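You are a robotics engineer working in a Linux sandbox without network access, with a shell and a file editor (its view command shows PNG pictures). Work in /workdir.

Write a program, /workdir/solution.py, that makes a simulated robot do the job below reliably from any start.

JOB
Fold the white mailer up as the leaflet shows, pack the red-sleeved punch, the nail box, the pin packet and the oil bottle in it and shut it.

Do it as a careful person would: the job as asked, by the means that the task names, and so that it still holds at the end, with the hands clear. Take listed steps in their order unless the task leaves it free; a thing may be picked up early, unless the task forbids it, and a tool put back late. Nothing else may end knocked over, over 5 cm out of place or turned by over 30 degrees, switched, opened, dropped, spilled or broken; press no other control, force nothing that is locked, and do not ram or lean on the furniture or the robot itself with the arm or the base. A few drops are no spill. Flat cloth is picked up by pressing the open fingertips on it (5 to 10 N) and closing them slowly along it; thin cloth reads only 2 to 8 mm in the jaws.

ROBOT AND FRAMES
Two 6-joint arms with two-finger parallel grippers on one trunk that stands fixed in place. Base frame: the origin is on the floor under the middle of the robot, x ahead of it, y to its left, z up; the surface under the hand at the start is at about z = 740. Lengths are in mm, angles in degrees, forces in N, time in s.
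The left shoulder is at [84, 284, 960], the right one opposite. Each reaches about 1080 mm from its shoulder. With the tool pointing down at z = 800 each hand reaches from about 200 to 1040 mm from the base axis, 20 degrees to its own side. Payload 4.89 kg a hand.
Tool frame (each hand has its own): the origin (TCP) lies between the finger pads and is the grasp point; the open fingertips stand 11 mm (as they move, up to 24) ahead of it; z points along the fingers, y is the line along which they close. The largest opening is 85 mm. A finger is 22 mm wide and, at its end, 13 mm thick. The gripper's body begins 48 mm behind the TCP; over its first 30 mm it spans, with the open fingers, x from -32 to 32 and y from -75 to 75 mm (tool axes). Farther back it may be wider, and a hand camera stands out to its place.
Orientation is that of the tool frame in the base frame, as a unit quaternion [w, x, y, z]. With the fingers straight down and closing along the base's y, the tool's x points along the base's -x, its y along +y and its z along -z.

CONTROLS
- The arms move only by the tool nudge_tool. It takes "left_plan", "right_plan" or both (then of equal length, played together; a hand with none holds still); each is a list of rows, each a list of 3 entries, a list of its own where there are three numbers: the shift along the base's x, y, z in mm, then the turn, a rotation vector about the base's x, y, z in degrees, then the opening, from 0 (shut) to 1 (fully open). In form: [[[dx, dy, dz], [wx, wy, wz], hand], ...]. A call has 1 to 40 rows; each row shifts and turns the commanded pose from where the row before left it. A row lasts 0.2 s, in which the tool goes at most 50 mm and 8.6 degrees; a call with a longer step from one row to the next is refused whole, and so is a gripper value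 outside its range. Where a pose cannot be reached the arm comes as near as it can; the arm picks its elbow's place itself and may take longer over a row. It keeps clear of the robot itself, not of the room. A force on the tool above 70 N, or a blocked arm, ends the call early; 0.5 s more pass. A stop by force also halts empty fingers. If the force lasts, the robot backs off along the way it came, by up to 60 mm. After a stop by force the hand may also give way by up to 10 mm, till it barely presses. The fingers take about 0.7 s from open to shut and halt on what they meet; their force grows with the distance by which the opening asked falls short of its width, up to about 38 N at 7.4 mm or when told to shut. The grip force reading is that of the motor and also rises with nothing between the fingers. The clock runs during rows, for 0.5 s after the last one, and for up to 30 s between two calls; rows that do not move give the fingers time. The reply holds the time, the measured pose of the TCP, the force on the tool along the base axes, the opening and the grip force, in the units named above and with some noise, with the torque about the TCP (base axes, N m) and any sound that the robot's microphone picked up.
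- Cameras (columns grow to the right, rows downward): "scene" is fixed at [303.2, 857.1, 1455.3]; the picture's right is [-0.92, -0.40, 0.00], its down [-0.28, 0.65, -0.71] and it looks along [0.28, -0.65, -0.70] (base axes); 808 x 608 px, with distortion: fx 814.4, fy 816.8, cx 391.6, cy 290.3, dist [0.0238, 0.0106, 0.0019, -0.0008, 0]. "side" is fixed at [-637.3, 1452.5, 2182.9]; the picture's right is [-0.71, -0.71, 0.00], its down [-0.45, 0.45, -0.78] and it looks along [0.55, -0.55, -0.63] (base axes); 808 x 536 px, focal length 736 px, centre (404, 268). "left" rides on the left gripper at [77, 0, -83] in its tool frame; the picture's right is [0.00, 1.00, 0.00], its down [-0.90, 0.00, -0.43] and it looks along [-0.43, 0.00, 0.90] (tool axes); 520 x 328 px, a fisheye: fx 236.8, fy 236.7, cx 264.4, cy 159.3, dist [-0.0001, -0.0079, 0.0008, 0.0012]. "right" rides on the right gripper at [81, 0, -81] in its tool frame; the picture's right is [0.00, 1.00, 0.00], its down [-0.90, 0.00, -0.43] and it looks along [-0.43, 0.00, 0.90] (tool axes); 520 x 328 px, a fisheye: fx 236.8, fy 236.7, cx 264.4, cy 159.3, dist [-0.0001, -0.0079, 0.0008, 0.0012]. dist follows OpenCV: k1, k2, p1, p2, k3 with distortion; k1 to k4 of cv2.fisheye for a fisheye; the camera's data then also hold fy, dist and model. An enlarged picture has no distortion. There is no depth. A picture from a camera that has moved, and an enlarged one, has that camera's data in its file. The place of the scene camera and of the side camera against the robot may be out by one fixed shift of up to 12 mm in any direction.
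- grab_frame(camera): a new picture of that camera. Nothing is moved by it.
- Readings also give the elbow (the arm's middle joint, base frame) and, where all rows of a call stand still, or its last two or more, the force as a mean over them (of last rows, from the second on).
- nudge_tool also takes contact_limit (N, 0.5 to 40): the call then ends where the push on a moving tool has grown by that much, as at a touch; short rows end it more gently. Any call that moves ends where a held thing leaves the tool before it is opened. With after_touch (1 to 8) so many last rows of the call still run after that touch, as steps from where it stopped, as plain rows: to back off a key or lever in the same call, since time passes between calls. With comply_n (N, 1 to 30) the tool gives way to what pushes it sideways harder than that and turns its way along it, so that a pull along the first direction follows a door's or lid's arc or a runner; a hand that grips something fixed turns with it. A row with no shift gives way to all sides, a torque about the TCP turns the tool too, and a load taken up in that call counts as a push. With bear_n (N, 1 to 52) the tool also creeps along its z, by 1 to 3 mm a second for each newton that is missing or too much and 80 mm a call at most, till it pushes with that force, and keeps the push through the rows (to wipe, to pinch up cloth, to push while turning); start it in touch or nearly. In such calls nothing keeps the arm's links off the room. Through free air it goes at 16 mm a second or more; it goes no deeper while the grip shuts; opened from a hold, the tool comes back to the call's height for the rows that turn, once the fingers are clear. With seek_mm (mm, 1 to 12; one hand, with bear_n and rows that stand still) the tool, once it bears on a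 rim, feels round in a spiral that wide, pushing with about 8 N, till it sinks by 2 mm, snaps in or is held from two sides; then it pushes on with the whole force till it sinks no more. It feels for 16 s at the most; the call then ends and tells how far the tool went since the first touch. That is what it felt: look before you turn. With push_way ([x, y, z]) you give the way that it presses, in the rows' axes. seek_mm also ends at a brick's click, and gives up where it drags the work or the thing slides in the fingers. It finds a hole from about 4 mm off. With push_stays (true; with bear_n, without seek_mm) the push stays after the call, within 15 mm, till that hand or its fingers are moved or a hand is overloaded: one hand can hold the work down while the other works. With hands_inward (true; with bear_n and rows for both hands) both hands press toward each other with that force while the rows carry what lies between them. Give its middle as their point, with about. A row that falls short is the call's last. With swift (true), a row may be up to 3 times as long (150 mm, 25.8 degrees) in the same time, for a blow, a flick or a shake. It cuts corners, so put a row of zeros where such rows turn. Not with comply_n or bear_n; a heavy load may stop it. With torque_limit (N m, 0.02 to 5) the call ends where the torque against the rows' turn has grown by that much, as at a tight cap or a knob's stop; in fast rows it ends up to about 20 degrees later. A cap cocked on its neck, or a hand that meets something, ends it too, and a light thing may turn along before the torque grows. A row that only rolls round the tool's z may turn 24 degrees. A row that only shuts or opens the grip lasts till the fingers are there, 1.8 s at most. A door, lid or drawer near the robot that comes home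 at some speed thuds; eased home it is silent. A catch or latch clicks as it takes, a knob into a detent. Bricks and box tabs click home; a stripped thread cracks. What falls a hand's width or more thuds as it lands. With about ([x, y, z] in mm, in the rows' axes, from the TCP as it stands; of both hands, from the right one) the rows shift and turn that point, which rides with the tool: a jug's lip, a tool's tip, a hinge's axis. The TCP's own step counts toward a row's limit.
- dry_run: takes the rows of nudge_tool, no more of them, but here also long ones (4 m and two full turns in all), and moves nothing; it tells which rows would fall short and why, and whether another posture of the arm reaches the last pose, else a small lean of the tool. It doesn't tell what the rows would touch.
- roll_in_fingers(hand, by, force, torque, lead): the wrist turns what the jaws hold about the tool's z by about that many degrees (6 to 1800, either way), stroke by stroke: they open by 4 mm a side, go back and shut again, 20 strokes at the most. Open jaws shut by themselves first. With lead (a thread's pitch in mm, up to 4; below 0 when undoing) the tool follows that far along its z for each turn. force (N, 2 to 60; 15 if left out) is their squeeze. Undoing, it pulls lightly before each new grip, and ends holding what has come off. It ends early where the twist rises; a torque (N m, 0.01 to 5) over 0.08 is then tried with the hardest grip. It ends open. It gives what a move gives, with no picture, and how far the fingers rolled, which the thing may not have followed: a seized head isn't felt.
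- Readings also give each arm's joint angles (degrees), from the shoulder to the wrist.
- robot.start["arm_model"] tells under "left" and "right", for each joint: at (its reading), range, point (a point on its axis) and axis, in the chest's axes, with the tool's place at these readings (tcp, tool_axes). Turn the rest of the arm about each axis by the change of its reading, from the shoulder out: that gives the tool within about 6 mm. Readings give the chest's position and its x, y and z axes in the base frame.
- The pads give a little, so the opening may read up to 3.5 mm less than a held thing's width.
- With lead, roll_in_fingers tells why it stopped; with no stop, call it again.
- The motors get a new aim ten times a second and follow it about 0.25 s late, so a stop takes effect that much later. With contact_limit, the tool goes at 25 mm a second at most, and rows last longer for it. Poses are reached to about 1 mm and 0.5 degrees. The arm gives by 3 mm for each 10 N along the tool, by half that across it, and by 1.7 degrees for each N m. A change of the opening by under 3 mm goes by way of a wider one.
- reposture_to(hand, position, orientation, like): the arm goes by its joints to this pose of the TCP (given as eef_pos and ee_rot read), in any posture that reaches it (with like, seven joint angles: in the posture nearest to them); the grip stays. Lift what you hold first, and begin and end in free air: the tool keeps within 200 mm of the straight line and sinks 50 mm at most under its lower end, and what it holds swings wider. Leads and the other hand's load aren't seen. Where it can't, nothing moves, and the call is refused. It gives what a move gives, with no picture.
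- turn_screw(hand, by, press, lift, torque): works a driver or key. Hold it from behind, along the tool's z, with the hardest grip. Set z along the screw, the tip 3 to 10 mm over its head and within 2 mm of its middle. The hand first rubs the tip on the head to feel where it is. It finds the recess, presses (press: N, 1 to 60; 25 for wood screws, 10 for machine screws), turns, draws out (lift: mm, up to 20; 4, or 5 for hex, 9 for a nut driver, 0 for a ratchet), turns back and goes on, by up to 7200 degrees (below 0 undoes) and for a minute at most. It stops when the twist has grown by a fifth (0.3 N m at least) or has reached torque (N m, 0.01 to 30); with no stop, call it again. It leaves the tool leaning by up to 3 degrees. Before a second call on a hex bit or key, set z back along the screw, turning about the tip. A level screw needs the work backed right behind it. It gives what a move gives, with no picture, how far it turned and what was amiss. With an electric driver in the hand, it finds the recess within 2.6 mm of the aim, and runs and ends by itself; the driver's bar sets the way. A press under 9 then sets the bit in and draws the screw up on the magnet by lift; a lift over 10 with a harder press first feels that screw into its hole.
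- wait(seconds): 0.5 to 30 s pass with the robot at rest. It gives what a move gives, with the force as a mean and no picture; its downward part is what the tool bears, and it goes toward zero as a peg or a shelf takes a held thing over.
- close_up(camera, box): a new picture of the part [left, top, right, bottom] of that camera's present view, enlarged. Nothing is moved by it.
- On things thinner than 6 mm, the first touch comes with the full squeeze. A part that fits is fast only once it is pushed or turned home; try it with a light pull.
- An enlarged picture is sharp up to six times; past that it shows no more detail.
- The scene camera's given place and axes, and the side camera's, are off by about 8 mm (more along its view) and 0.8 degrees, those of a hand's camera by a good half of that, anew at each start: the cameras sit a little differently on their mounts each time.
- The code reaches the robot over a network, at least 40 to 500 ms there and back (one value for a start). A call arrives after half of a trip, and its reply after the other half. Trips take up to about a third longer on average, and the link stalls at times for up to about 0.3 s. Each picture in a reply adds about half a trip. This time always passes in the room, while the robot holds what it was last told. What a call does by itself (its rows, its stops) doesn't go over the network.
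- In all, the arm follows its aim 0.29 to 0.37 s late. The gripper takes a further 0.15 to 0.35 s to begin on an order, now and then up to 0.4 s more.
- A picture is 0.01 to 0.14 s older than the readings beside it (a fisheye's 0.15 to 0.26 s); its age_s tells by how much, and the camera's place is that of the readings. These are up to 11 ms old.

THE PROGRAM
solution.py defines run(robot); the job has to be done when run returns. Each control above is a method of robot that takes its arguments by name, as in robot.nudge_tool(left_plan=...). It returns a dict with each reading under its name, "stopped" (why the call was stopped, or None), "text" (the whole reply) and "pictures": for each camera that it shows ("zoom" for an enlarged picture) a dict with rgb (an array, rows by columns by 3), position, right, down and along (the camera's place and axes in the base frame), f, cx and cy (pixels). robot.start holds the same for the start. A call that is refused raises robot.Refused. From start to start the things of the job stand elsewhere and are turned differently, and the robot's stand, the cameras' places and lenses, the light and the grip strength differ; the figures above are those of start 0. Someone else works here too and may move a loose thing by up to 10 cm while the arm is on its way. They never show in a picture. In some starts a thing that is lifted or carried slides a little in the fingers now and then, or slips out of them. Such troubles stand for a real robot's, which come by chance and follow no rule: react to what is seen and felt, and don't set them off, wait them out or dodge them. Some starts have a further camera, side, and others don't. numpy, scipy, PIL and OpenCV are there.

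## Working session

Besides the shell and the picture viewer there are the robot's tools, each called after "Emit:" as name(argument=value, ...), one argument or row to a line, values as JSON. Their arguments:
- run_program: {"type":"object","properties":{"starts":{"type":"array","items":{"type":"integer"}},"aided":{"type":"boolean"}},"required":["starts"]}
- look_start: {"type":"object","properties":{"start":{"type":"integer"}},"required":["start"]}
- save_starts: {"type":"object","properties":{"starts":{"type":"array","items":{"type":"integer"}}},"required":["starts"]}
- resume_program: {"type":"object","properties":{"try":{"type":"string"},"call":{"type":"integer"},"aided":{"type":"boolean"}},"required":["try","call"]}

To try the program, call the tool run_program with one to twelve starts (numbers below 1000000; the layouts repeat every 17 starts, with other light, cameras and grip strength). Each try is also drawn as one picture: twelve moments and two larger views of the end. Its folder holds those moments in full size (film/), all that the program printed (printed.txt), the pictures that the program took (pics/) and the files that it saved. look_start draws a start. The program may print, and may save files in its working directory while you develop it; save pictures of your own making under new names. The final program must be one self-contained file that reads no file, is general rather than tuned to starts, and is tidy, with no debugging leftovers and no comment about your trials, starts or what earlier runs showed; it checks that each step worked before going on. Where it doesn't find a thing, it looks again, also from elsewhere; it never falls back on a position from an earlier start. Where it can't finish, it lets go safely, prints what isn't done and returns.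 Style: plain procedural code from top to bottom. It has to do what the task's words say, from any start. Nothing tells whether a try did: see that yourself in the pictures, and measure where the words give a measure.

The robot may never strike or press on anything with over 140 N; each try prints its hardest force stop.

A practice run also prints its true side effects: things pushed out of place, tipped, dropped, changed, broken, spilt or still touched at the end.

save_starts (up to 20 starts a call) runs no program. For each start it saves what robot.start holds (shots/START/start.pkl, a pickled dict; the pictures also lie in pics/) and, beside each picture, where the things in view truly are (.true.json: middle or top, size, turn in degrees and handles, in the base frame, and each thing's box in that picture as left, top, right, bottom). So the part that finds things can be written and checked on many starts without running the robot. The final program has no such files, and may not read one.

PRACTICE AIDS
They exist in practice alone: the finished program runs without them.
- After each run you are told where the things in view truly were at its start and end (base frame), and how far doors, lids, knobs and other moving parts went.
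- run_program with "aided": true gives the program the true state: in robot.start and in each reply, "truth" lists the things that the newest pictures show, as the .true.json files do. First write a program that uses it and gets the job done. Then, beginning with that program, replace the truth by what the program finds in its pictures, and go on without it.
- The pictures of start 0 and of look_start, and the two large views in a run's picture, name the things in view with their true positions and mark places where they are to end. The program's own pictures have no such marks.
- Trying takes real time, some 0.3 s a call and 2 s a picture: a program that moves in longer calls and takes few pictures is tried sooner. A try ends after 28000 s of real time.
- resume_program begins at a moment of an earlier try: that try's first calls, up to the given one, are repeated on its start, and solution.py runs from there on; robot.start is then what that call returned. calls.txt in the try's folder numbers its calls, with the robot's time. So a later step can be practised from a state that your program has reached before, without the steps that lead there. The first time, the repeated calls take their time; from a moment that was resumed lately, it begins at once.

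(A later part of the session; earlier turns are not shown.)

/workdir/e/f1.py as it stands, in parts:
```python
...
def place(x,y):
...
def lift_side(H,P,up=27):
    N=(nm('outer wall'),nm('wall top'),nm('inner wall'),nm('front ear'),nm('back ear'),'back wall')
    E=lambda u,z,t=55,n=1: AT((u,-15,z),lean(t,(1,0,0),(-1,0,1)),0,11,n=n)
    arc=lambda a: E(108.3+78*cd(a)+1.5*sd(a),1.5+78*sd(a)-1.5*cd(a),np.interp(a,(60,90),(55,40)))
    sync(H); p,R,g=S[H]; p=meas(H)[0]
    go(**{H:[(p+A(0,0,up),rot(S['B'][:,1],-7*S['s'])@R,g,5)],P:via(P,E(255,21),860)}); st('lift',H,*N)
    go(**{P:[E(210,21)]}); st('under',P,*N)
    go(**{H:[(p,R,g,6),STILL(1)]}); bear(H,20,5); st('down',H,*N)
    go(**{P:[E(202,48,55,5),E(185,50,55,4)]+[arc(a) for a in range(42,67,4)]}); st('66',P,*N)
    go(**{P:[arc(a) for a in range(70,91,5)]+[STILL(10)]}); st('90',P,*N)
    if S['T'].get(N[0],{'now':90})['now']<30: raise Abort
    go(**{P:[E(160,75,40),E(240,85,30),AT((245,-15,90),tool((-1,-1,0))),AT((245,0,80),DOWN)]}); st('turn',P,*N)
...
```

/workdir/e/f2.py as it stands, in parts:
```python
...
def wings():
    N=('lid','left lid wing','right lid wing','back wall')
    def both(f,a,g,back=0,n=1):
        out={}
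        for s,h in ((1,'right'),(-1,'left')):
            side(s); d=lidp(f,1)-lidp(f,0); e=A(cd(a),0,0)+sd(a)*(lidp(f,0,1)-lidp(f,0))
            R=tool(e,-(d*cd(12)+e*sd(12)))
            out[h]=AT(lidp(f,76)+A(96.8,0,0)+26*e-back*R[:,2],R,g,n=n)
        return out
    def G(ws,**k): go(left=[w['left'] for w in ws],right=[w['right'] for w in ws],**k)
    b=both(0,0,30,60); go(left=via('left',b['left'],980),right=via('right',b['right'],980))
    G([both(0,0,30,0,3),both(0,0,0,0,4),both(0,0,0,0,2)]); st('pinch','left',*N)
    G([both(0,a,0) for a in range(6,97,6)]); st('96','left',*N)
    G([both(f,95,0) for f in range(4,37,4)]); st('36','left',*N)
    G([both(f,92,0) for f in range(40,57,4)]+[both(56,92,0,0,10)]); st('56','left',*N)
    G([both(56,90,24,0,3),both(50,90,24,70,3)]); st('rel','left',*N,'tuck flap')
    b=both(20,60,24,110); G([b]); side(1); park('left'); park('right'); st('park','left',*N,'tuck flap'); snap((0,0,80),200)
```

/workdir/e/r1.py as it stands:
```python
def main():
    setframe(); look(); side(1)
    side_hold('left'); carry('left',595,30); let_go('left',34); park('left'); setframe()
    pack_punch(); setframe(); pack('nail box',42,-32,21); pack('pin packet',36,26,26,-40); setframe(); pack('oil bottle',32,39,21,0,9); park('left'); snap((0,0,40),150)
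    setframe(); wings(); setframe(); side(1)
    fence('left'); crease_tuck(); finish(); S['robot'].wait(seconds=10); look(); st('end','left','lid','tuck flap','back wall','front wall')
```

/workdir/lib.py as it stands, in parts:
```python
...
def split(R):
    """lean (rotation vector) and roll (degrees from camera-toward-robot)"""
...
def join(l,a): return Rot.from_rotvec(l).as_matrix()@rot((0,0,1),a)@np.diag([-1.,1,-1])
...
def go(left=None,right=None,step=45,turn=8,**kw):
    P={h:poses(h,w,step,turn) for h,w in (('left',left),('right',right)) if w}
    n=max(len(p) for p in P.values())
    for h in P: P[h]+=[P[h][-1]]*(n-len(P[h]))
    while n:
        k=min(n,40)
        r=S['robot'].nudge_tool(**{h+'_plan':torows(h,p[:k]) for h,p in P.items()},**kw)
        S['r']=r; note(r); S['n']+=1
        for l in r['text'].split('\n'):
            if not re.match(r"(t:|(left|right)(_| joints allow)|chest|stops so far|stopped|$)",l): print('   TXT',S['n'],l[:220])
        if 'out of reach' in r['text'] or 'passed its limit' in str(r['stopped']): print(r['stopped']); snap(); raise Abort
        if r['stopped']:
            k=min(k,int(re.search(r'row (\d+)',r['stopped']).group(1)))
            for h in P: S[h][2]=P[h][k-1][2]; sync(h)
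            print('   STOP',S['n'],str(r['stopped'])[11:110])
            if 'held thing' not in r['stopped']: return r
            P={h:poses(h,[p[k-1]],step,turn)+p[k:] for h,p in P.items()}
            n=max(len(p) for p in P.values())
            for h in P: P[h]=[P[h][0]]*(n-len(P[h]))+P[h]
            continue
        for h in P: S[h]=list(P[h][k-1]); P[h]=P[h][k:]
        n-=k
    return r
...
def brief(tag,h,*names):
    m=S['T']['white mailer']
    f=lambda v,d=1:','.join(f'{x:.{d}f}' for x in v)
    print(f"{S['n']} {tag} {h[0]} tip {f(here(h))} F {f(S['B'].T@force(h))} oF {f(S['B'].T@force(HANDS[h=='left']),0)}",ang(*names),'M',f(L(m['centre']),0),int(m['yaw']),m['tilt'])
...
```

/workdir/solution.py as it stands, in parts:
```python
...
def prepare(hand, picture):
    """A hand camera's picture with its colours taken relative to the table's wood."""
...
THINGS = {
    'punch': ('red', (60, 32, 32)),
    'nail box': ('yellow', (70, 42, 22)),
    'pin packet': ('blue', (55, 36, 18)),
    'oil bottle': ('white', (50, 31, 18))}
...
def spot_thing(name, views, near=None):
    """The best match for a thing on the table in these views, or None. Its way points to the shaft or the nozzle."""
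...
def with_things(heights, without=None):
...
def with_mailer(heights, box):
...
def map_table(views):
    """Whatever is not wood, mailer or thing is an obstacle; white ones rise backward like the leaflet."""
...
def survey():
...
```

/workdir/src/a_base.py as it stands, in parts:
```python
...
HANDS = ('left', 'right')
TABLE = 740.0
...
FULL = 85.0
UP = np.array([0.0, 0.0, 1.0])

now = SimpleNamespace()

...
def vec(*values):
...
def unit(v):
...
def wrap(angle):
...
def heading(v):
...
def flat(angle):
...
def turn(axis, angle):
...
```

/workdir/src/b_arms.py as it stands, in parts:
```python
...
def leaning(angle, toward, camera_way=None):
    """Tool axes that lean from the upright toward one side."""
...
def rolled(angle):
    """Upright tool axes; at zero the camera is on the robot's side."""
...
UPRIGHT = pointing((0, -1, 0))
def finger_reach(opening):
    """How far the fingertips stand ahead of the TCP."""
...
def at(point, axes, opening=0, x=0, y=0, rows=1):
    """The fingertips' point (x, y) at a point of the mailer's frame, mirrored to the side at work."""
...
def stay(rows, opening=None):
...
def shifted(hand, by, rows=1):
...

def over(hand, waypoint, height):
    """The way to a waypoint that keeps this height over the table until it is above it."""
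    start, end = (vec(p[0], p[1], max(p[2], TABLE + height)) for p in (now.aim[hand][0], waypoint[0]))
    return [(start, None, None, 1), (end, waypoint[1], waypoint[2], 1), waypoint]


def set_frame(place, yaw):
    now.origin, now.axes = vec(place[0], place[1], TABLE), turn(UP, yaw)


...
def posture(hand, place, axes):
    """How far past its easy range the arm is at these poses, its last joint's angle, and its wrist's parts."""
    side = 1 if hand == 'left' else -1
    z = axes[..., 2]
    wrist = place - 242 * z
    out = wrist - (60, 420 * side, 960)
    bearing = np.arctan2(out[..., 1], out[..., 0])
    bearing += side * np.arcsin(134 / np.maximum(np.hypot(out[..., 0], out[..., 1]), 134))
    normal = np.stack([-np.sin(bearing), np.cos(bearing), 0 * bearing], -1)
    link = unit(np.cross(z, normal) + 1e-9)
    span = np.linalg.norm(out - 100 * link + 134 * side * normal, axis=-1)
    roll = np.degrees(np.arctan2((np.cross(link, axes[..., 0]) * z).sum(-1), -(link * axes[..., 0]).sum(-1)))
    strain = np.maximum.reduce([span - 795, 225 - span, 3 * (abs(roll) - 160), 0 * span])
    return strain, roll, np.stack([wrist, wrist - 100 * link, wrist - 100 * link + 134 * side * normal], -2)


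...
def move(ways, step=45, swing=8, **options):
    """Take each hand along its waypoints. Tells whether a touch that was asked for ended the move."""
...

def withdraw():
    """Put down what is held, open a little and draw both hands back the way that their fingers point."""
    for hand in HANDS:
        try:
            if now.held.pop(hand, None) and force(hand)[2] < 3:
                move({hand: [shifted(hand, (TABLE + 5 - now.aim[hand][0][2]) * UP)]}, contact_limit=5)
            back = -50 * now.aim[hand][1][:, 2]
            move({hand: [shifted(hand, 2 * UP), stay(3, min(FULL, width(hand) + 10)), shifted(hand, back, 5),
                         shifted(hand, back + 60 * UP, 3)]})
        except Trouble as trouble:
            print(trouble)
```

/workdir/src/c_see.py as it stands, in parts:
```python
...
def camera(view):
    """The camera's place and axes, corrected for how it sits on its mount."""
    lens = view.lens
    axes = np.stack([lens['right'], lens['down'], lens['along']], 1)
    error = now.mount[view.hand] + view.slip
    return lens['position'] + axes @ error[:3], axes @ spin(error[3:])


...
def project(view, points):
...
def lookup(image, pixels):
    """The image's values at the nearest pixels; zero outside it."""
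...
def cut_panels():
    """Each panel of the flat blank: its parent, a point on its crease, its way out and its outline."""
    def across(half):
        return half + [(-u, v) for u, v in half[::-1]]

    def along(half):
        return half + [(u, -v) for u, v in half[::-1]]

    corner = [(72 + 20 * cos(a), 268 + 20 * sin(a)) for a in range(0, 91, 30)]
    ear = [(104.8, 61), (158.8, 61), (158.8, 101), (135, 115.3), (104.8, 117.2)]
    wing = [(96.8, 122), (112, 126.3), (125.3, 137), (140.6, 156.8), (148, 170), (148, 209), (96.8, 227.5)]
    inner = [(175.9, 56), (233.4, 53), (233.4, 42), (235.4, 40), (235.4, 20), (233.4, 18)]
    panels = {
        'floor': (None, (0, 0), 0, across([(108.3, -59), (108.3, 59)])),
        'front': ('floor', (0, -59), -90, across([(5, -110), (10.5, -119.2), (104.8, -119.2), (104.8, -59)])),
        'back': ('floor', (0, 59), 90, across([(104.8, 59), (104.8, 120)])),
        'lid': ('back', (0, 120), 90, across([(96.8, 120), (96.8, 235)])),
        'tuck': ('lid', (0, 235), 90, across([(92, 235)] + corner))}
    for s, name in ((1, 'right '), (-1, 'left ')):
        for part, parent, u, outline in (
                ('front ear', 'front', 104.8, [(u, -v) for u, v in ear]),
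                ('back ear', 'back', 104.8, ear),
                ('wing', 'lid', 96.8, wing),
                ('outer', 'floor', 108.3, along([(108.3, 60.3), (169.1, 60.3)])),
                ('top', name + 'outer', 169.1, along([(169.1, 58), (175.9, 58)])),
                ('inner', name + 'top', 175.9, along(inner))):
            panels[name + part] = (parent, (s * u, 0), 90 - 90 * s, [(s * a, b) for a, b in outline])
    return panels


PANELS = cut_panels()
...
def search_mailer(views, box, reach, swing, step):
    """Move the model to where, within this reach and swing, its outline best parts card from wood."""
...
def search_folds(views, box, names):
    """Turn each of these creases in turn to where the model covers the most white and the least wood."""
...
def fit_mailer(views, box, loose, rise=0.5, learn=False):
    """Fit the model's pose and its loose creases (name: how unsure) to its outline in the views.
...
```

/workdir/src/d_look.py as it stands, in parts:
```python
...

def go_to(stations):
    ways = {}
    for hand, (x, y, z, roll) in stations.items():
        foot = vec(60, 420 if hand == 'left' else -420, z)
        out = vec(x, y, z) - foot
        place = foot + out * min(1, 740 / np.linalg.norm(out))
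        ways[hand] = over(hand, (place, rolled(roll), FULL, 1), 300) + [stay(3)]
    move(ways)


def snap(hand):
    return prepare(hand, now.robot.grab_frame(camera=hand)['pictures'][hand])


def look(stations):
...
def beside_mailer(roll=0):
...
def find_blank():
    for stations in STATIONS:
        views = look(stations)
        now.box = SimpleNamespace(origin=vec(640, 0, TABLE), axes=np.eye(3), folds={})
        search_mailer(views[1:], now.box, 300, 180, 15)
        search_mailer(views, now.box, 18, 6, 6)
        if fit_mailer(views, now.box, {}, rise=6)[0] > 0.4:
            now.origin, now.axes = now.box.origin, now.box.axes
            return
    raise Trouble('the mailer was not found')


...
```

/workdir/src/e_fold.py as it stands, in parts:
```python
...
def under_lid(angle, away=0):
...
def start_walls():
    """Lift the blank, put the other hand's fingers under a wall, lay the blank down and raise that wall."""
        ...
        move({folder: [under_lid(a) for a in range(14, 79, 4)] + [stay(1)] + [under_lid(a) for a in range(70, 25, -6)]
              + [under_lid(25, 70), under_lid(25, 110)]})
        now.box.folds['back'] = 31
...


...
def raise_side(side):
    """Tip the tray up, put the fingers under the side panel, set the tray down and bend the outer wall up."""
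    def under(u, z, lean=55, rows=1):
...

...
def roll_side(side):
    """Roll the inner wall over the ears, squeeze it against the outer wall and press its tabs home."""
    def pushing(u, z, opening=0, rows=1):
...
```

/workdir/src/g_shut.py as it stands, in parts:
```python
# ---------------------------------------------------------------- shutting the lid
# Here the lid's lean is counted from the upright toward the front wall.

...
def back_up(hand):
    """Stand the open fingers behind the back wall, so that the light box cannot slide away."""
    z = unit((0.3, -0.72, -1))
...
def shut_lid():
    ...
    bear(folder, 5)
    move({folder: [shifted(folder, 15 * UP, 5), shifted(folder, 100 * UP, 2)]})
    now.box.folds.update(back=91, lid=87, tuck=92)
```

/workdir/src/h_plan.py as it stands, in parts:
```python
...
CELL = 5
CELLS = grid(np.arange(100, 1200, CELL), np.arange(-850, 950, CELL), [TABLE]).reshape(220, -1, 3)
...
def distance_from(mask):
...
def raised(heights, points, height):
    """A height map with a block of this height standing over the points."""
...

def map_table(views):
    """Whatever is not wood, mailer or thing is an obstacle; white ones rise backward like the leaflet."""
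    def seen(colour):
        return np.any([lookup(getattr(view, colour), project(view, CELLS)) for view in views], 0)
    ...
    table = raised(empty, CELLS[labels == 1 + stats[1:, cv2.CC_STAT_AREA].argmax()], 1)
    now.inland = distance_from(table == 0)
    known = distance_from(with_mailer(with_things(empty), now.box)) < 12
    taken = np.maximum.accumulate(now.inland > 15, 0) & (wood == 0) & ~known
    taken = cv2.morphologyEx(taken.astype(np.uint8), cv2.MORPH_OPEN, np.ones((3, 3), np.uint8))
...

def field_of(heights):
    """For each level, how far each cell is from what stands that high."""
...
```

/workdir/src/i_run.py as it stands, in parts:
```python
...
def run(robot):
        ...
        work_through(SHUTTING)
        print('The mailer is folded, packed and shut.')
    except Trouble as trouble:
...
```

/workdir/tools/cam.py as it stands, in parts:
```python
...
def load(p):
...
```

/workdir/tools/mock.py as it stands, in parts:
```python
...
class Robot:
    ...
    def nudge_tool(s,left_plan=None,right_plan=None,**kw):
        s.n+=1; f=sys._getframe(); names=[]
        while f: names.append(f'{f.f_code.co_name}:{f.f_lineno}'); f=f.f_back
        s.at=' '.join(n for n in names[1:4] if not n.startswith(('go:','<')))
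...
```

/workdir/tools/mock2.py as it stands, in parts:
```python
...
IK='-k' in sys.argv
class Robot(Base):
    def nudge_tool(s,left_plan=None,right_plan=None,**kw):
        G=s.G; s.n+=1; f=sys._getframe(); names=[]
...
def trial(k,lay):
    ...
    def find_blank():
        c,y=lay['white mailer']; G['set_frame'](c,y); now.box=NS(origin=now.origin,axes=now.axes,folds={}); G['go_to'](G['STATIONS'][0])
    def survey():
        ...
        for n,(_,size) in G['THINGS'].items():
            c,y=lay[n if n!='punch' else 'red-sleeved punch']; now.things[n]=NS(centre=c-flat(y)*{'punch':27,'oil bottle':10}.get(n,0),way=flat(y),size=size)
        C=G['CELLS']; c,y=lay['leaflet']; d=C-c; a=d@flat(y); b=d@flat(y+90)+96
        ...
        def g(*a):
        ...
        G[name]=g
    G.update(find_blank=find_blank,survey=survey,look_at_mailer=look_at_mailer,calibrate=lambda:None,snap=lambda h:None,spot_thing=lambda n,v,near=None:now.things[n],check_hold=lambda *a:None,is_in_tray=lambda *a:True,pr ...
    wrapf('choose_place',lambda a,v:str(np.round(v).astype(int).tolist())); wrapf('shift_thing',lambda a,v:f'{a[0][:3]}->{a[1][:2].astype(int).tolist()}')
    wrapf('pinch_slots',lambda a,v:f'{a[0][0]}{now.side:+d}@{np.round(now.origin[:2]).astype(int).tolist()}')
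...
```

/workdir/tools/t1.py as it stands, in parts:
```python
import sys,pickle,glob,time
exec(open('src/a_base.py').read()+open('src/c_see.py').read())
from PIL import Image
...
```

```bash
cd /workdir; python3 - <<'EOF'
s=open('src/e_fold.py').read()
s=s.replace("[under_lid(25, 70), under_lid(25, 110)]})","[under_lid(25, 70), under_lid(25, 110), at((260, 130, 170), leaning(20, flat(22), UP))]})")
open('src/e_fold.py','w').write(s)
EOF
./mk2; export OMP_NUM_THREADS=1 OPENBLAS_NUM_THREADS=1; (python3 tools/mock2.py -k 0 1 2 3 4 5 6 7 > v/m1.txt 2>&1 &  python3 tools/mock2.py -k 8 9 10 11 12 14 15 16 > v/m2.txt 2>&1; wait); cat v/m1.txt v/m2.txt | sed 's/The mailer is folded, packed and shut./OK/' | cut -c1-200
```

```text
1465 solution.py
0 [560, 50] [530, 160] [590, 30] oil->[535, 450] pin->[640, 360] nai->[640, 465] l+1@[538, 71] l+1@[560, 50] OK | 211 calls 742s cpu 13 rollerr 0
     go_to<look_at_mailer<work_through right stretch -4 right q=[12, 65, 4, 36, 69, 1]
     go_to<look_at_mailer<work_through right strain 22 
1 l+1@[602, 94] [530, 80] [530, 170] [590, 30] oil->[595, 390] nai->[460, 495] l+1@[574, -12] l+1@[530, 80] OK | 210 calls 756s cpu 16 rollerr 0
     go_to<look_at_mailer<work_through right stretch -4 right q=[12, 65, 4, 36, 69, 1]
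     go_to<look_at_mailer<work_through right strain 22 
2 [560, 40] [560, 160] [590, 30] nai->[655, 330] oil->[475, 405] pin->[610, 420] l-1@[568, -81] l+1@[560, 40] OK | 212 calls 750s cpu 13 rollerr 0
     go_to<look_at_mailer<work_through right stretch -4 right q=[12, 65, 4, 36, 69, 1]
     go_to<look_at_mailer<work_through right strain 22 
3 [560, -20] [580, 40] [590, 30] oil->[655, 270] pin->[505, 375] l+1@[609, -106] l+1@[560, -20] OK | 196 calls 715s cpu 13 rollerr 0
     go_to<look_at_mailer<work_through right stretch -14 right q=[13, 60, 14, 41, 69, 2]
     go_to<look_at_mailer<work_through right strain 16 
4 [570, -20] [570, 20] [590, 20] nai->[565, 390] oil->[685, 270] pin->[685, 375] l+1@[575, -139] l+1@[570, -20] OK | 211 calls 744s cpu 12 rollerr 0
     pick<shift_thing<g left room 11 ball 0 [748. 269. 758.]
     feel_along<pick<shift_thing left room 11 ball 0 [752. 269. 758.]
     carry_thing<shift_thing<g left room -4 ball 2 [775. 274. 851.]
     stand_back_wall<stand_walls<work_through right strain 11 
     go_to<look_at_mailer<work_through right stretch -10 right q=[11, 62, 10, 39, 70, 0]
     go_to<look_at_mailer<work_through right strain 19 
5 [570, -20] [550, 60] [590, 30] nai->[490, 360] l+1@[765, -58] l+1@[570, -20] OK | 196 calls 719s cpu 13 rollerr 0
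     stand_back_wall<stand_walls<work_through right strain 11 
     go_to<look_at_mailer<work_through right stretch -4 right q=[12, 65, 4, 36, 69, 1]
     go_to<look_at_mailer<work_through right strain 22 
6 [550, 60] [540, 100] [590, 30] oil->[475, 435] l-1@[721, 20] l+1@[550, 60] OK | 196 calls 709s cpu 14 rollerr 0
     go_to<look_at_mailer<work_through right stretch -4 right q=[12, 65, 4, 36, 69, 1]
     go_to<look_at_mailer<work_through right strain 22 
7 r+1@[715, -142] [550, -30] [530, -10] [590, 10] nai->[640, 270] pin->[595, 360] oil->[460, 345] r+1@[770, -237] l+1@[550, -30] OK | 219 calls 782s cpu 15 rollerr 0
     go_to<look_at_mailer<work_through right stretch -14 right q=[11, 59, 14, 41, 70, 0]
     go_to<look_at_mailer<work_through right strain 16 
8 [550, 0] [550, 0] [590, 0] nai->[625, 330] pin->[700, 255] oil->[715, 375] r+1@[770, -105] l+1@[550, 0] OK | 204 calls 732s cpu 14 rollerr 0
     go_to<look_at_mailer<work_through right stretch -17 right q=[10, 58, 17, 42, 71, -1]
     go_to<look_at_mailer<work_through right strain 13 
9 l-1@[771, -9] [570, -20] [570, -20] [590, -20] nai->[565, 390] pin->[670, 255] r+1@[826, -104] l+1@[570, -20] OK | 203 calls 738s cpu 14 rollerr 0
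     pick<shift_thing<g left stretch -9 left q=[22, 69, 9, 100, 50, 122]
     pick<shift_thing<g left strain 20 
     stand_back_wall<stand_walls<work_through right strain 11 
     go_to<look_at_mailer<work_through right strain 8 
10 r+1@[650, -16] [500, 40] [500, 130] [590, 30] pin->[550, 420] nai->[475, 510] r+1@[650, -126] l+1@[500, 40] OK | 211 calls 758s cpu 14 rollerr 0
     go_to<look_at_mailer<work_through right stretch -4 right q=[12, 65, 4, 36, 69, 1]
     go_to<look_at_mailer<work_through right strain 22 
11 [570, -20] [570, 60] [590, 30] nai->[445, 405] pin->[655, 270] l+1@[475, -44] l+1@[570, -20] OK | 203 calls 724s cpu 12 rollerr 0
     stand_back_wall<stand_walls<work_through right strain 11 
     go_to<look_at_mailer<work_through right stretch -4 right q=[12, 65, 4, 36, 69, 1]
     go_to<look_at_mailer<work_through right strain 22 
12 [540, -40] [540, 0] [590, 0] oil->[655, 210] nai->[490, 360] r+1@[706, -139] l+1@[540, -40] OK | 204 calls 727s cpu 13 rollerr 0
     go_to<look_at_mailer<work_through right stretch -17 right q=[10, 58, 17, 42, 71, -1]
     go_to<look_at_mailer<work_through right strain 13 
14 l-1@[602, 27] [530, 30] [520, 80] [580, 40] oil->[550, 420] pin->[505, 510] l-1@[602, -83] l+1@[530, 30] OK | 210 calls 758s cpu 13 rollerr 0
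     pick<shift_thing<g left stretch -13 left q=[33, 59, 13, 27, 95, -5]
     pick<shift_thing<g left strain 17 
     go_to<look_at_mailer<work_through right stretch -14 right q=[13, 60, 14, 41, 69, 2]
     go_to<look_at_mailer<work_through right strain 16 
15 l+1@[673, -43] [530, -20] [530, -20] [590, -20] nai->[595, 330] pin->[700, 300] l+1@[595, -121] l+1@[530, -20] OK | 202 calls 728s cpu 14 rollerr 0
     go_to<look_at_mailer<work_through right strain 8 
16 [510, -10] [490, 0] [590, 0] pin->[580, 300] nai->[415, 375] l+1@[506, -86] l+1@[510, -10] OK | 203 calls 727s cpu 14 rollerr 0
     go_to<look_at_mailer<work_through right stretch -17 right q=[10, 58, 17, 42, 71, -1]
     go_to<look_at_mailer<work_through right strain 13 
```

```bash
cd /workdir; python3 - <<'EOF'
s=open('src/b_arms.py').read()
a=s.index('def over('); b=s.index('def set_frame')
s=s[:a]+'''def within_reach(hand, place, axes):
    """The place, drawn toward the arm's foot as far as the arm needs."""
    places = place + np.outer(np.arange(0, 200, 10), unit((FEET[hand] - place) * (1, 1, 0)))
    strains = posture(hand, places, axes)[0]
    return places[np.argmax(strains < strains.min() + 1)] if np.linalg.norm(place - FEET[hand]) > 600 else place


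def over(hand, waypoint, height):
    """The way to a waypoint that keeps this height over the table until it is above it."""
    start, end = (within_reach(hand, vec(*place[:2], max(place[2], TABLE + height)), axes)
                  for place, axes, *_ in (now.aim[hand], waypoint))
    return [(start, None, None, 1), (end, waypoint[1], waypoint[2], 1), waypoint]


'''+s[b:]
s=s.replace("out = wrist - (60, 420 * side, 960)","out = wrist - FEET[hand]")
open('src/b_arms.py','w').write(s)
s=open('src/a_base.py').read()
s=s.replace("UP = np.array([0.0, 0.0, 1.0])\n","UP = np.array([0.0, 0.0, 1.0])\nFEET = {'left': np.array([60.0, 420.0, 960.0]), 'right': np.array([60.0, -420.0, 960.0])}\n")
open('src/a_base.py','w').write(s)
s=open('src/d_look.py').read()
a=s.index('def go_to'); b=s.index('def snap')
s=s[:a]+'''def go_to(stations):
    move({hand: over(hand, (within_reach(hand, vec(*place), rolled(roll)), rolled(roll), FULL, 1), 300) + [stay(3)]
          for hand, (*place, roll) in stations.items()})


'''+s[b:]
open('src/d_look.py','w').write(s)
s=open('src/g_shut.py').read()
s=s.replace("    move({folder: [shifted(folder, 15 * UP, 5), shifted(folder, 100 * UP, 2)]})\n","    move({folder: [shifted(folder, 15 * UP, 5), shifted(folder, 100 * UP, 2)], fence: [at((-220, 20, 200), UPRIGHT, 76)]})\n")
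open('src/g_shut.py','w').write(s)
EOF
cat > src/dev.py <<'EOF'


# DEV
import pickle, builtins, sys, time, traceback, copy
DEV = SimpleNamespace(T={}, n=0, data=[], scene=None, t=0, truth=False, extra=False, shots=True, stop=None)
TN = {'front': 'front wall', 'back': 'back wall', 'lid': 'lid', 'tuck': 'tuck flap'}
for _s in ('left ', 'right '):
    TN.update({_s + a: _s + b for a, b in (('front ear', 'front ear'), ('back ear', 'back ear'), ('wing', 'lid wing'), ('outer', 'outer wall'), ('top', 'wall top'), ('inner', 'inner wall'))})
ab = lambda n: ''.join(w[0] for w in n.split()) if ' ' in n else n[:2]
def log(*a):
    with open('log.txt', 'a') as f: f.write(f'{DEV.n} {DEV.t:.0f}s ' + ' '.join(str(x) for x in a) + '\n')
def print(*a): log('PRINT', *a); builtins.print(*a)
def fm(v, d=0): return ','.join(f'{x:.{d}f}' for x in v)
class Proxy:
    def __init__(s, r): s.r = r; s.start = r.start; s.Refused = r.Refused; s.note(r.start)
    def note(s, r):
        DEV.t = r.get('t', DEV.t)
        for t in r.get('truth') or []: DEV.T[t['name'].replace('white mailer ', '').replace('red-sleeved ', '')] = dict(t, t=DEV.t)
    def __getattr__(s, k):
        def call(**kw):
            r = getattr(s.r, k)(**kw); DEV.n += 1; s.note(r)
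            if k == 'nudge_tool':
                f = sys._getframe(); names = []
                while f: names.append(f'{f.f_code.co_name}:{f.f_lineno}'); f = f.f_back
                at_ = '<'.join(n for n in names[2:5] if not n.startswith(('<', 'dev_')))
                extra = [l[:150] for l in r['text'].split('\n') if not re.match(r"(t:|(left|right)(_| joints allow)|chest|stops so far|stopped|$)", l)]
                if r['stopped'] or extra: log('   *', at_, str(r['stopped'] or '')[11:80], *extra)
                with open('trace.txt', 'a') as f:
                    o = f'{DEV.n} {at_}'
                    for h in HANDS:
                        w, x, y, z = r[h + '_ee_rot']; R = Rotation.from_quat([x, y, z, w]).as_matrix(); B, O = getattr(now, 'axes', np.eye(3)), getattr(now, 'origin', 0)
                        o += f" |{h[0].upper() if h + '_plan' in kw else h[0]} {fm(B.T @ (r[h + '_eef_pos'] + R[:, 2] * finger_reach(min(85, r[h + '_width'])) - O))} w{r[h + '_width']} F{fm(B.T @ r[h + '_contact_force'])}"
                    m = DEV.T.get('white mailer')
                    if m: o += f" M{fm(B.T @ (m['centre'] - O * np.ones(3)))} y{m['yaw']:.0f} t{m['tilt']} " + ' '.join(f"{ab(n)}{DEV.T[t]['now']:.0f}" for n, t in TN.items() if t in DEV.T and DEV.T[t]['t'] == DEV.t and abs(DEV.T[t]['now']) > 2)
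                    f.write(o + '\n')
            return r
        return call
def scene_shot(half=230):
    if not DEV.shots: return
    if DEV.scene is None: DEV.scene = now.robot.grab_frame(camera='scene')['pictures']['scene']
    c = DEV.scene; d = getattr(now, 'origin', vec(600, 0, 740)) + 60 * UP - c['position']; z = d @ c['along']
    x, y, w = c['cx'] + c['f'] * (d @ c['right']) / z, c['cy'] + c['f'] * (d @ c['down']) / z, c['f'] * half / z; H, W = c['rgb'].shape[:2]
    try: now.robot.close_up(camera='scene', box=[int(b) for b in (max(0, x - w), max(0, y - .75 * w), min(W, x + w), min(H, y + .75 * w))])
    except Exception as e: log('no shot', e)
def true_box():
    m = DEV.T.get('white mailer')
    return m and SimpleNamespace(origin=vec(*m['centre'][:2], TABLE), axes=turn(UP, m['yaw']), folds={n: DEV.T[t]['now'] for n, t in TN.items() if t in DEV.T})
def report(tag, worked=()):
    t, b = true_box(), now.box
    s = f"{tag} at {fm(b.origin[:2])} {heading(b.axes[:, 0]):.1f}"
    if t:
        s += f" err {fm(t.axes.T @ (b.origin - t.origin) * (1, 1, 1), 1)} {wrap(heading(b.axes[:, 0]) - heading(t.axes[:, 0])):.1f}"
        s += ' ' + ' '.join(f"{ab(n)}={b.folds.get(n, 0):.0f}/{t.folds[n]:.0f}" for n in t.folds if n in worked or abs(b.folds.get(n, 0) - t.folds[n]) > 6)
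    else: s += ' ' + ' '.join(f"{ab(n)}={b.folds.get(n, 0):.0f}" for n in worked)
    log(s, ' '.join(DEV.fits)); DEV.fits = []
DEV.fits = []
def hook(name):
    def deco(g):
        f = globals()[name]
        def dev_call(*a, **k): return f(*a, **k) if now.rehearsal is not None else g(f, *a, **k)
        dev_call.__name__ = name; globals()[name] = dev_call
    return deco
def dump():
    with open('data.pkl', 'ab') as f:
        while DEV.data: pickle.dump(DEV.data.pop(0), f)
def plain(o): return {k: copy.deepcopy(v) for k, v in vars(o).items()}
@hook('fit_mailer')
def dev_fit(f, *a, **k):
    r = f(*a, **k); DEV.fits.append(f'[{r[0]:.2f} {r[1]:.1f}]'); return r
@hook('snap')
def dev_snap(f, hand):
    v = f(hand); DEV.data.append(dict(kind='view', n=DEV.n, hand=hand, pic=v.lens, T=copy.deepcopy(DEV.T), t=DEV.t)); return v
@hook('look_at_mailer')
def dev_look(f, worked=()):
    prior = plain(now.box); prior.update(origin=now.origin, axes=now.axes)
    DEV.data.append(dict(kind='look', n=DEV.n, prior=prior, worked=list(worked), mount=copy.deepcopy(now.mount)))
    if DEV.truth:
        views = look(beside_mailer(0)); box = now.box; box.origin, box.axes = now.origin, now.axes
        search_mailer(views, box, 12, 4, 4); search_folds(views, box, list(worked)); fit_mailer(views, box, {n: 8 if n in worked else 2 for n in list(PANELS)[1:]})
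        if DEV.extra: look(beside_mailer(70))
        scene_shot(); report('look', worked); now.box = true_box(); set_frame(now.box.origin, heading(now.box.axes[:, 0])); dump(); return views
    try: views = f(worked)
    finally: report('look', worked); dump()
    if worked: scene_shot()
    return views
@hook('calibrate')
def dev_cal(f):
    DEV.data.append(dict(kind='calibrate', n=DEV.n))
    try: return f()
    finally: report('calibrate'); dump()
def thing_err(name, t):
    T = DEV.T.get(name); s = f'{name} {fm(t.centre[:2])} m{t.misfit:.1f} h{t.size[2]}'
    return s + (f" err {fm((turn(UP, T['yaw']).T @ (t.centre - T['centre']))[:2] + ({'punch': 27, 'oil bottle': 10}.get(name, 0), 0), 1)} {wrap(heading(t.way) - T['yaw']):.0f}" if T else '')
@hook('spot_thing')
def dev_spot(f, name, views, near=None):
    t = f(name, views, near)
    if t is None or near is not None: log('  spot', thing_err(name, t) if t else name + ' NONE')
    return t
@hook('map_table')
def dev_map(f, views):
    f(views); log('things', ' | '.join(thing_err(n, t) for n, t in now.things.items()))
    DEV.data.append(dict(kind='map', fixed=now.fixed, inland=now.inland, things={n: plain(t) for n, t in now.things.items()}, box=plain(now.box))); dump()
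@hook('choose_place')
def dev_place(f, *a):
    v = f(*a); log('place', fm(v)); return v
@hook('shift_thing')
def dev_shift(f, *a):
    log('shift', a[0], fm(a[1][:2]), f'{heading(a[2]):.0f}'); f(*a)
@hook('withdraw')
def dev_withdraw(f):
    scene_shot(); f()
@hook('is_in_tray')
def dev_in(f, name, views):
    v = f(name, views); T = DEV.T.get(name)
    log('in tray', name, v, f"{fm(now.axes.T @ (T['centre'] - now.origin))} y{T['yaw']} t{T['tilt']}" if T else ''); return v
real_run = run
def run(robot):
    try: real_run(Proxy(robot))
    except Exception: log(traceback.format_exc()[-900:]); builtins.print('CRASH')
    dump()
EOF
echo "DEV.truth=True; DEV.extra=True" > e/opt.py; ./mk2 src/dev.py e/opt.py; python3 tools/mock2.py -k 9 13 | cut -c1-200
```

```text
1590 solution.py
9 l-1@[771, -9] [570, -20] [570, -20] [590, -20] nai->[565, 390] pin->[670, 255] r+1@[826, -104] l+1@[570, -20] The mailer is folded, packed and shut. | 203 calls 738s cpu 12 rollerr 0
13 [570, 90] [570, 180] [590, 30] pin->[775, 300] oil->[760, 405] l+1@[678, -26] l+1@[570, 90] The mailer is folded, packed and shut. | 203 calls 726s cpu 11 rollerr 0
     feel_along<pick<shift_thing left room -7 ball 2 [905. 270. 840.]
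     pick<shift_thing<g left room -7 ball 2 [905. 270. 841.]
     carry_thing<shift_thing<g left room -7 ball 2 [905. 270. 851.]
```

```bash
cd /workdir; cat > tools/t5.py <<'EOF'
import pickle,glob
exec(open('solution.py').read().split('# DEV')[0])
from PIL import Image
ims=[]
for f in sorted(glob.glob('runs/04[89]*/survey.pkl')):
    d=pickle.load(open(f,'rb')); now.wood={}; now.mount={h:np.zeros(6) for h in HANDS}; now.calibrated=False; V=[prepare(v['h'],v['pic']) for v in d['D']]
    m=[t for t in d['D'][-1]['truth'] if t['name']=='white mailer'][0]; box=now.box=SimpleNamespace(origin=vec(*m['centre'][:2],TABLE),axes=turn(UP,m['yaw']),folds={})
    print(fit_mailer(V[4:],box,{'back':1,'lid':1,'tuck':1},4,True)); now.things={n:spot_thing(n,V) for n in THINGS}
    for n,t in now.things.items(): print('  ',n,np.round(t.centre),t.witnesses,round(t.misfit,1),d['T'][n if n!='punch' else 'red-sleeved punch']['centre'])
    map_table(V); a=with_mailer(with_things(now.fixed*0),box)
    ims.append(np.stack([now.fixed*.7+50*(now.fixed>0),(a>0)*200,(now.inland>0)*90],-1).astype(np.uint8)[::-1,::-1])
Image.fromarray(np.vstack([np.hstack(ims[:2]),np.hstack(ims[2:])])).resize((1080,660),0).save('v/s.png')
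EOF
python3 tools/t5.py
```

```text
(np.float64(0.939041095890411), np.float64(0.4529787471764901))
   punch [ 657. -380.  762.] 3 2.9 [681.0, -409.0, 762.0]
   nail box [522. 158. 751.] 4 1.8 [522.0, 158.0, 751.0]
   pin packet [632. 156. 749.] 4 3.2 [633.0, 157.0, 749.0]
   oil bottle [446.  74. 749.] 3 2.8 [448.0, 82.0, 749.0]
(np.float64(1.0022446689113356), np.float64(0.45479555002205113))
   punch [ 580. -444.  762.] 7 2.0 [604.0, -452.0, 762.0]
   nail box [470. 221. 751.] 6 2.0 [468.0, 220.0, 751.0]
   pin packet [642. 321. 749.] 4 3.7 [640.0, 320.0, 749.0]
   oil bottle [565. 226. 749.] 2 2.7 [572.0, 220.0, 749.0]
(np.float64(0.999409681227863), np.float64(0.41920395098685487))
   punch [ 787. -334.  762.] 7 2.3 [755.0, -332.0, 762.0]
   nail box [451. 122. 751.] 3 1.7 [452.0, 122.0, 751.0]
   pin packet [526.  27. 749.] 9 2.4 [527.0, 29.0, 749.0]
   oil bottle [628. 226. 749.] 4 3.7 [641.0, 225.0, 749.0]
(np.float64(1.0016787912702854), np.float64(0.445219896574139))
   punch [ 620. -365.  762.] 7 2.4 [647.0, -373.0, 762.0]
   nail box [511. 238. 751.] 4 2.1 [509.0, 237.0, 751.0]
   pin packet [750. 348. 749.] 3 4.8 [745.0, 347.0, 749.0]
   oil bottle [665. 376. 749.] 2 4.1 [661.0, 384.0, 749.0]
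```

View /workdir/v/s.png

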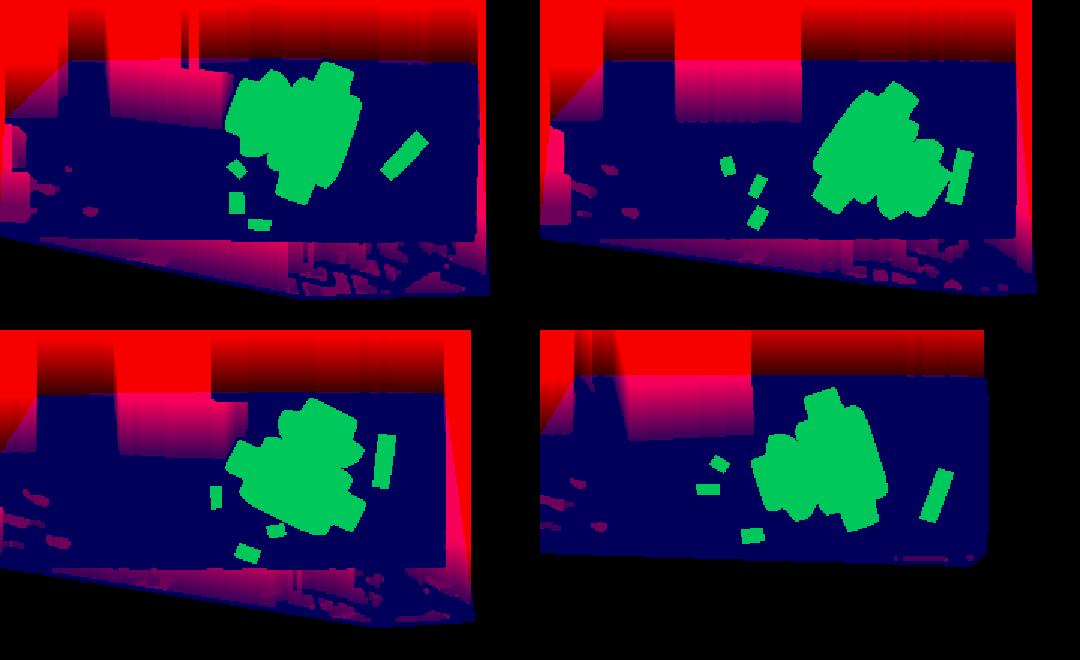

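```bash
cd /workdir; python3 - <<'EOF'
s=open('src/h_plan.py').read()
a=s.index("    def seen(colour):"); b=s.index("    now.inland =")
s=s[:a]+'''    def count(masks):
        return sum(lookup(mask, project(view, CELLS)).astype(int) for view, mask in zip(views, masks))

    def solid(mask, size):
        return cv2.morphologyEx(mask.astype(np.uint8), cv2.MORPH_OPEN, np.ones((size, size), np.uint8))

    wood, shown = count([view.wood for view in views]), count([np.ones_like(view.wood) for view in views])
    _, labels, stats, _ = cv2.connectedComponentsWithStats(solid(wood > 0.55 * shown, 5))
    empty = np.zeros(wood.shape, np.float32)
    table = raised(empty, CELLS[labels == 1 + stats[1:, cv2.CC_STAT_AREA].argmax()], 1)
'''+s[b:]
a=s.index("    taken = np.maximum.acc"); b=s.index("def field_of")
s=s[:a]+'''    taken = solid(np.maximum.accumulate(now.inland > 15, 0) & (wood == 0) & ~known, 3)
    depth = np.cumsum(taken, 0)
    depth -= np.maximum.accumulate(depth * (taken == 0), 0)
    least = np.where(distance_from(count([view.card for view in views]) > 0.55 * shown) < 25, 20, 85)
    now.fixed = (np.clip(1.5 * CELL * depth, least, 280) * taken).astype(np.float32)


'''+s[b:]
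open('src/h_plan.py','w').write(s)
EOF
./mk2 src/dev.py e/opt.py; python3 tools/t5.py >/dev/null; python3 -c "
from PIL import Image
i=Image.open('/workdir/v/s.png'); i.resize((720,440)).save('/workdir/v/s.png')"
```

```text
1593 solution.py
```

View /workdir/v/s.png

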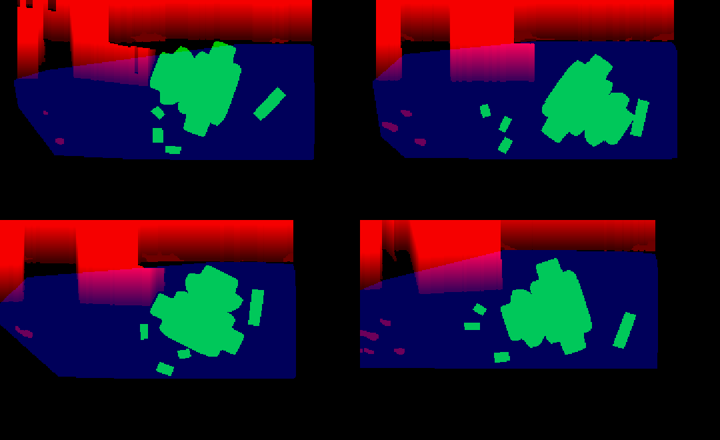

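Emit:
run_program(
  starts=[3],
  aided=true,
)

```text
start 3: the program ran to its end; ended at 584 s after 197 calls; force stops 0; side effects: none; picture: runs/050_start3/film.png
truly, at the start (base frame, mm): white mailer middle [609.0, -106.0, 741.0], turned 57.0 degrees; red-sleeved punch middle [500.0, -408.0, 762.0], turned 121.0 degrees; white mailer inside top [606.0, -104.0, 743.0], turned 57.0 degrees; nail box middle [612.0, 369.0, 751.0], turned -141.0 degrees; pin packet middle [507.0, 263.0, 749.0], turned -53.0 degrees; oil bottle middle [622.0, 265.0, 749.0], turned -92.0 degrees; leaflet middle [855.0, 369.0, 873.0], turned -82.0 degrees; white mailer left outer wall middle [534.0, -223.0, 741.0], turned to -0.0 degrees (shut 90.0, open 0.0); white mailer left front ear middle [612.0, -264.0, 741.0], turned to -0.0 degrees (shut 90.0, open 0.0); white mailer left wall top middle [516.0, -251.0, 741.0], turned to 0.0 degrees (shut 90.0, open 0.0); white mailer left inner wall middle [498.0, -279.0, 741.0], turned to 0.0 degrees (shut 90.0, open 0.0); white mailer left back ear middle [464.0, -168.0, 741.0], turned to 0.0 degrees (shut 90.0, open 0.0); white mailer front wall middle [684.0, -154.0, 741.0], turned to 0.0 degrees (shut 90.0, open 0.0); white mailer back wall middle [534.0, -57.0, 741.0], turned to -0.0 degrees (shut 90.0, open 0.0); punch rest middle [499.0, -409.0, 745.0], turned 121.0 degrees; white mailer left lid wing middle [395.0, -110.0, 741.0], turned to 0.0 degrees (shut 90.0, open 0.0)
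truly, at the end (base frame, mm): white mailer middle [585.0, -11.0, 741.0], turned -90.0 degrees; red-sleeved punch middle [500.0, -408.0, 762.0], turned 121.0 degrees; white mailer inside top [589.0, -11.0, 743.0], turned -90.0 degrees; nail box middle [612.0, 369.0, 751.0], turned -141.0 degrees; pin packet middle [459.0, 224.0, 749.0], turned 60.0 degrees; oil bottle middle [659.0, 279.0, 749.0], turned 60.0 degrees; white mailer tuck flap middle [693.0, -11.0, 938.0], turned to 0.6 degrees (shut 90.0, open 0.0); white mailer left lid wing middle [673.0, 109.0, 857.0], turned to -0.1 degrees (shut 90.0, open 0.0); white mailer right lid wing middle [673.0, -130.0, 857.0], turned to -0.1 degrees (shut 90.0, open 0.0); white mailer lid middle [673.0, -11.0, 856.0], turned to 0.3 degrees (shut 90.0, open 0.0); white mailer left inner wall middle [584.0, 176.0, 777.0], turned to -0.2 degrees (shut 90.0, open 0.0); white mailer right front ear middle [547.0, -126.0, 773.0], turned to 68.7 degrees (shut 90.0, open 0.0); white mailer right back ear middle [627.0, -125.0, 776.0], turned to 68.7 degrees (shut 90.0, open 0.0); white mailer left back ear middle [627.0, 103.0, 776.0], turned to 69.3 degrees (shut 90.0, open 0.0); white mailer left front ear middle [548.0, 100.0, 773.0], turned to 75.8 degrees (shut 90.0, open 0.0); white mailer left wall top middle [584.0, 160.0, 747.0], turned to 59.0 degrees (shut 90.0, open 0.0)
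truly, parts that move: white mailer left outer wall turns from 90 (shut) to 0 (open) degrees: -0 at the start, -0 to -0 on the way, -0 at the end; white mailer left front ear turns from 90 (shut) to 0 (open) degrees: -0 at the start, -0 to -0 on the way, -0 at the end; white mailer left wall top turns from 90 (shut) to 0 (open) degrees: 0 at the start, 0 to 0 on the way, 0 at the end; white mailer left inner wall turns from 90 (shut) to 0 (open) degrees: 0 at the start, 0 to 0 on the way, 0 at the end; white mailer left back ear turns from 90 (shut) to 0 (open) degrees: 0 at the start, 0 to 0 on the way, 0 at the end; white mailer front wall turns from 90 (shut) to 0 (open) degrees: 0 at the start, 0 to 0 on the way, 0 at the end; white mailer back wall turns from 90 (shut) to 0 (open) degrees: -0 at the start, -0 to -0 on the way, 0 at the end; white mailer left lid wing turns from 90 (shut) to 0 (open) degrees: 0 at the start, 0 to 0 on the way, 0 at the end
Stopped because not folded far enough: left outer. Not done: folding the mailer, packing the punch, packing the nail box, packing the pin packet, packing the oil bottle, shutting the lid.
```

```bash
cd /workdir; ./lg 050 260 | grep -v "^Stopped"
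```

```text
050_start3 10:48
12 24s calibrate at 609,-106 57.3 err 0.2,0.2,-0.3 0.3  [0.99 2.7] [1.00 0.4]
18 32s things punch 519,-434 m2.6 h32 err -4.6,-3.1 0 | nail box 613,370 m2.6 h22 err -1.2,-0.6 -180 | pin packet 509,262 m2.9 h18 err 1.9,0.9 179 | oil bottle 623,275 m3.8 h18 err -0.2,1.1 1
18 32s place 570,-20
18 32s place 590,30
18 32s place 590,30
18 32s shift oil bottle 655,270 60
20 42s   spot oil bottle 620,274 m2.6 h18 err 1.4,-2.2 0
27 61s shift pin packet 460,225 60
29 68s   spot pin packet 507,261 m1.9 h18 err 1.6,-0.8 -180
44 96s look at 609,-106 57.3 err -0.0,0.4,-0.1 0.3  [1.00 0.7]
59 143s look at 569,-19 -89.9 err -0.0,-0.7,-0.2 0.1  [1.00 0.6]
68 163s calibrate at 570,-19 -89.9 err 0.0,-0.4,0.5 0.1  [1.00 0.4]
90 234s look at 570,-17 -90.0 err 0.7,-0.7,-0.2 -0.0 fr=34/31 ba=26/25 [1.01 0.7]
108 308s look at 573,-16 -89.5 err -0.1,-0.7,-0.4 0.5 fr=88/84 ba=83/82 [0.84 0.7]
124 366s look at 575,-15 -90.2 err -0.6,-1.2,-0.4 -0.2 rfe=71/68 rbe=74/69 [0.90 0.7]
140 426s look at 578,-15 -89.9 err 0.2,-1.0,-0.5 0.1 lfe=72/74 lbe=77/69 [0.89 0.7]
158 476s look at 580,-14 -89.4 err 1.0,-1.0,-0.6 0.6 lo=44/2 lt=1/59 [0.76 0.7]
176 525s look at 583,-13 -89.8 err 0.8,-1.1,-0.8 0.2 lo=5/2 [0.91 0.7]
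194 574s look at 583,-12 -89.8 err 1.0,-1.6,-0.3 0.2 lo=4/3 [0.90 0.7]
197 583s PRINT Stopped because not folded far enough: left outer. Not done: folding the mailer, packing the punch, packing the nail box, packing the pin packet, packing the oil bottle, shutting the lid.
```

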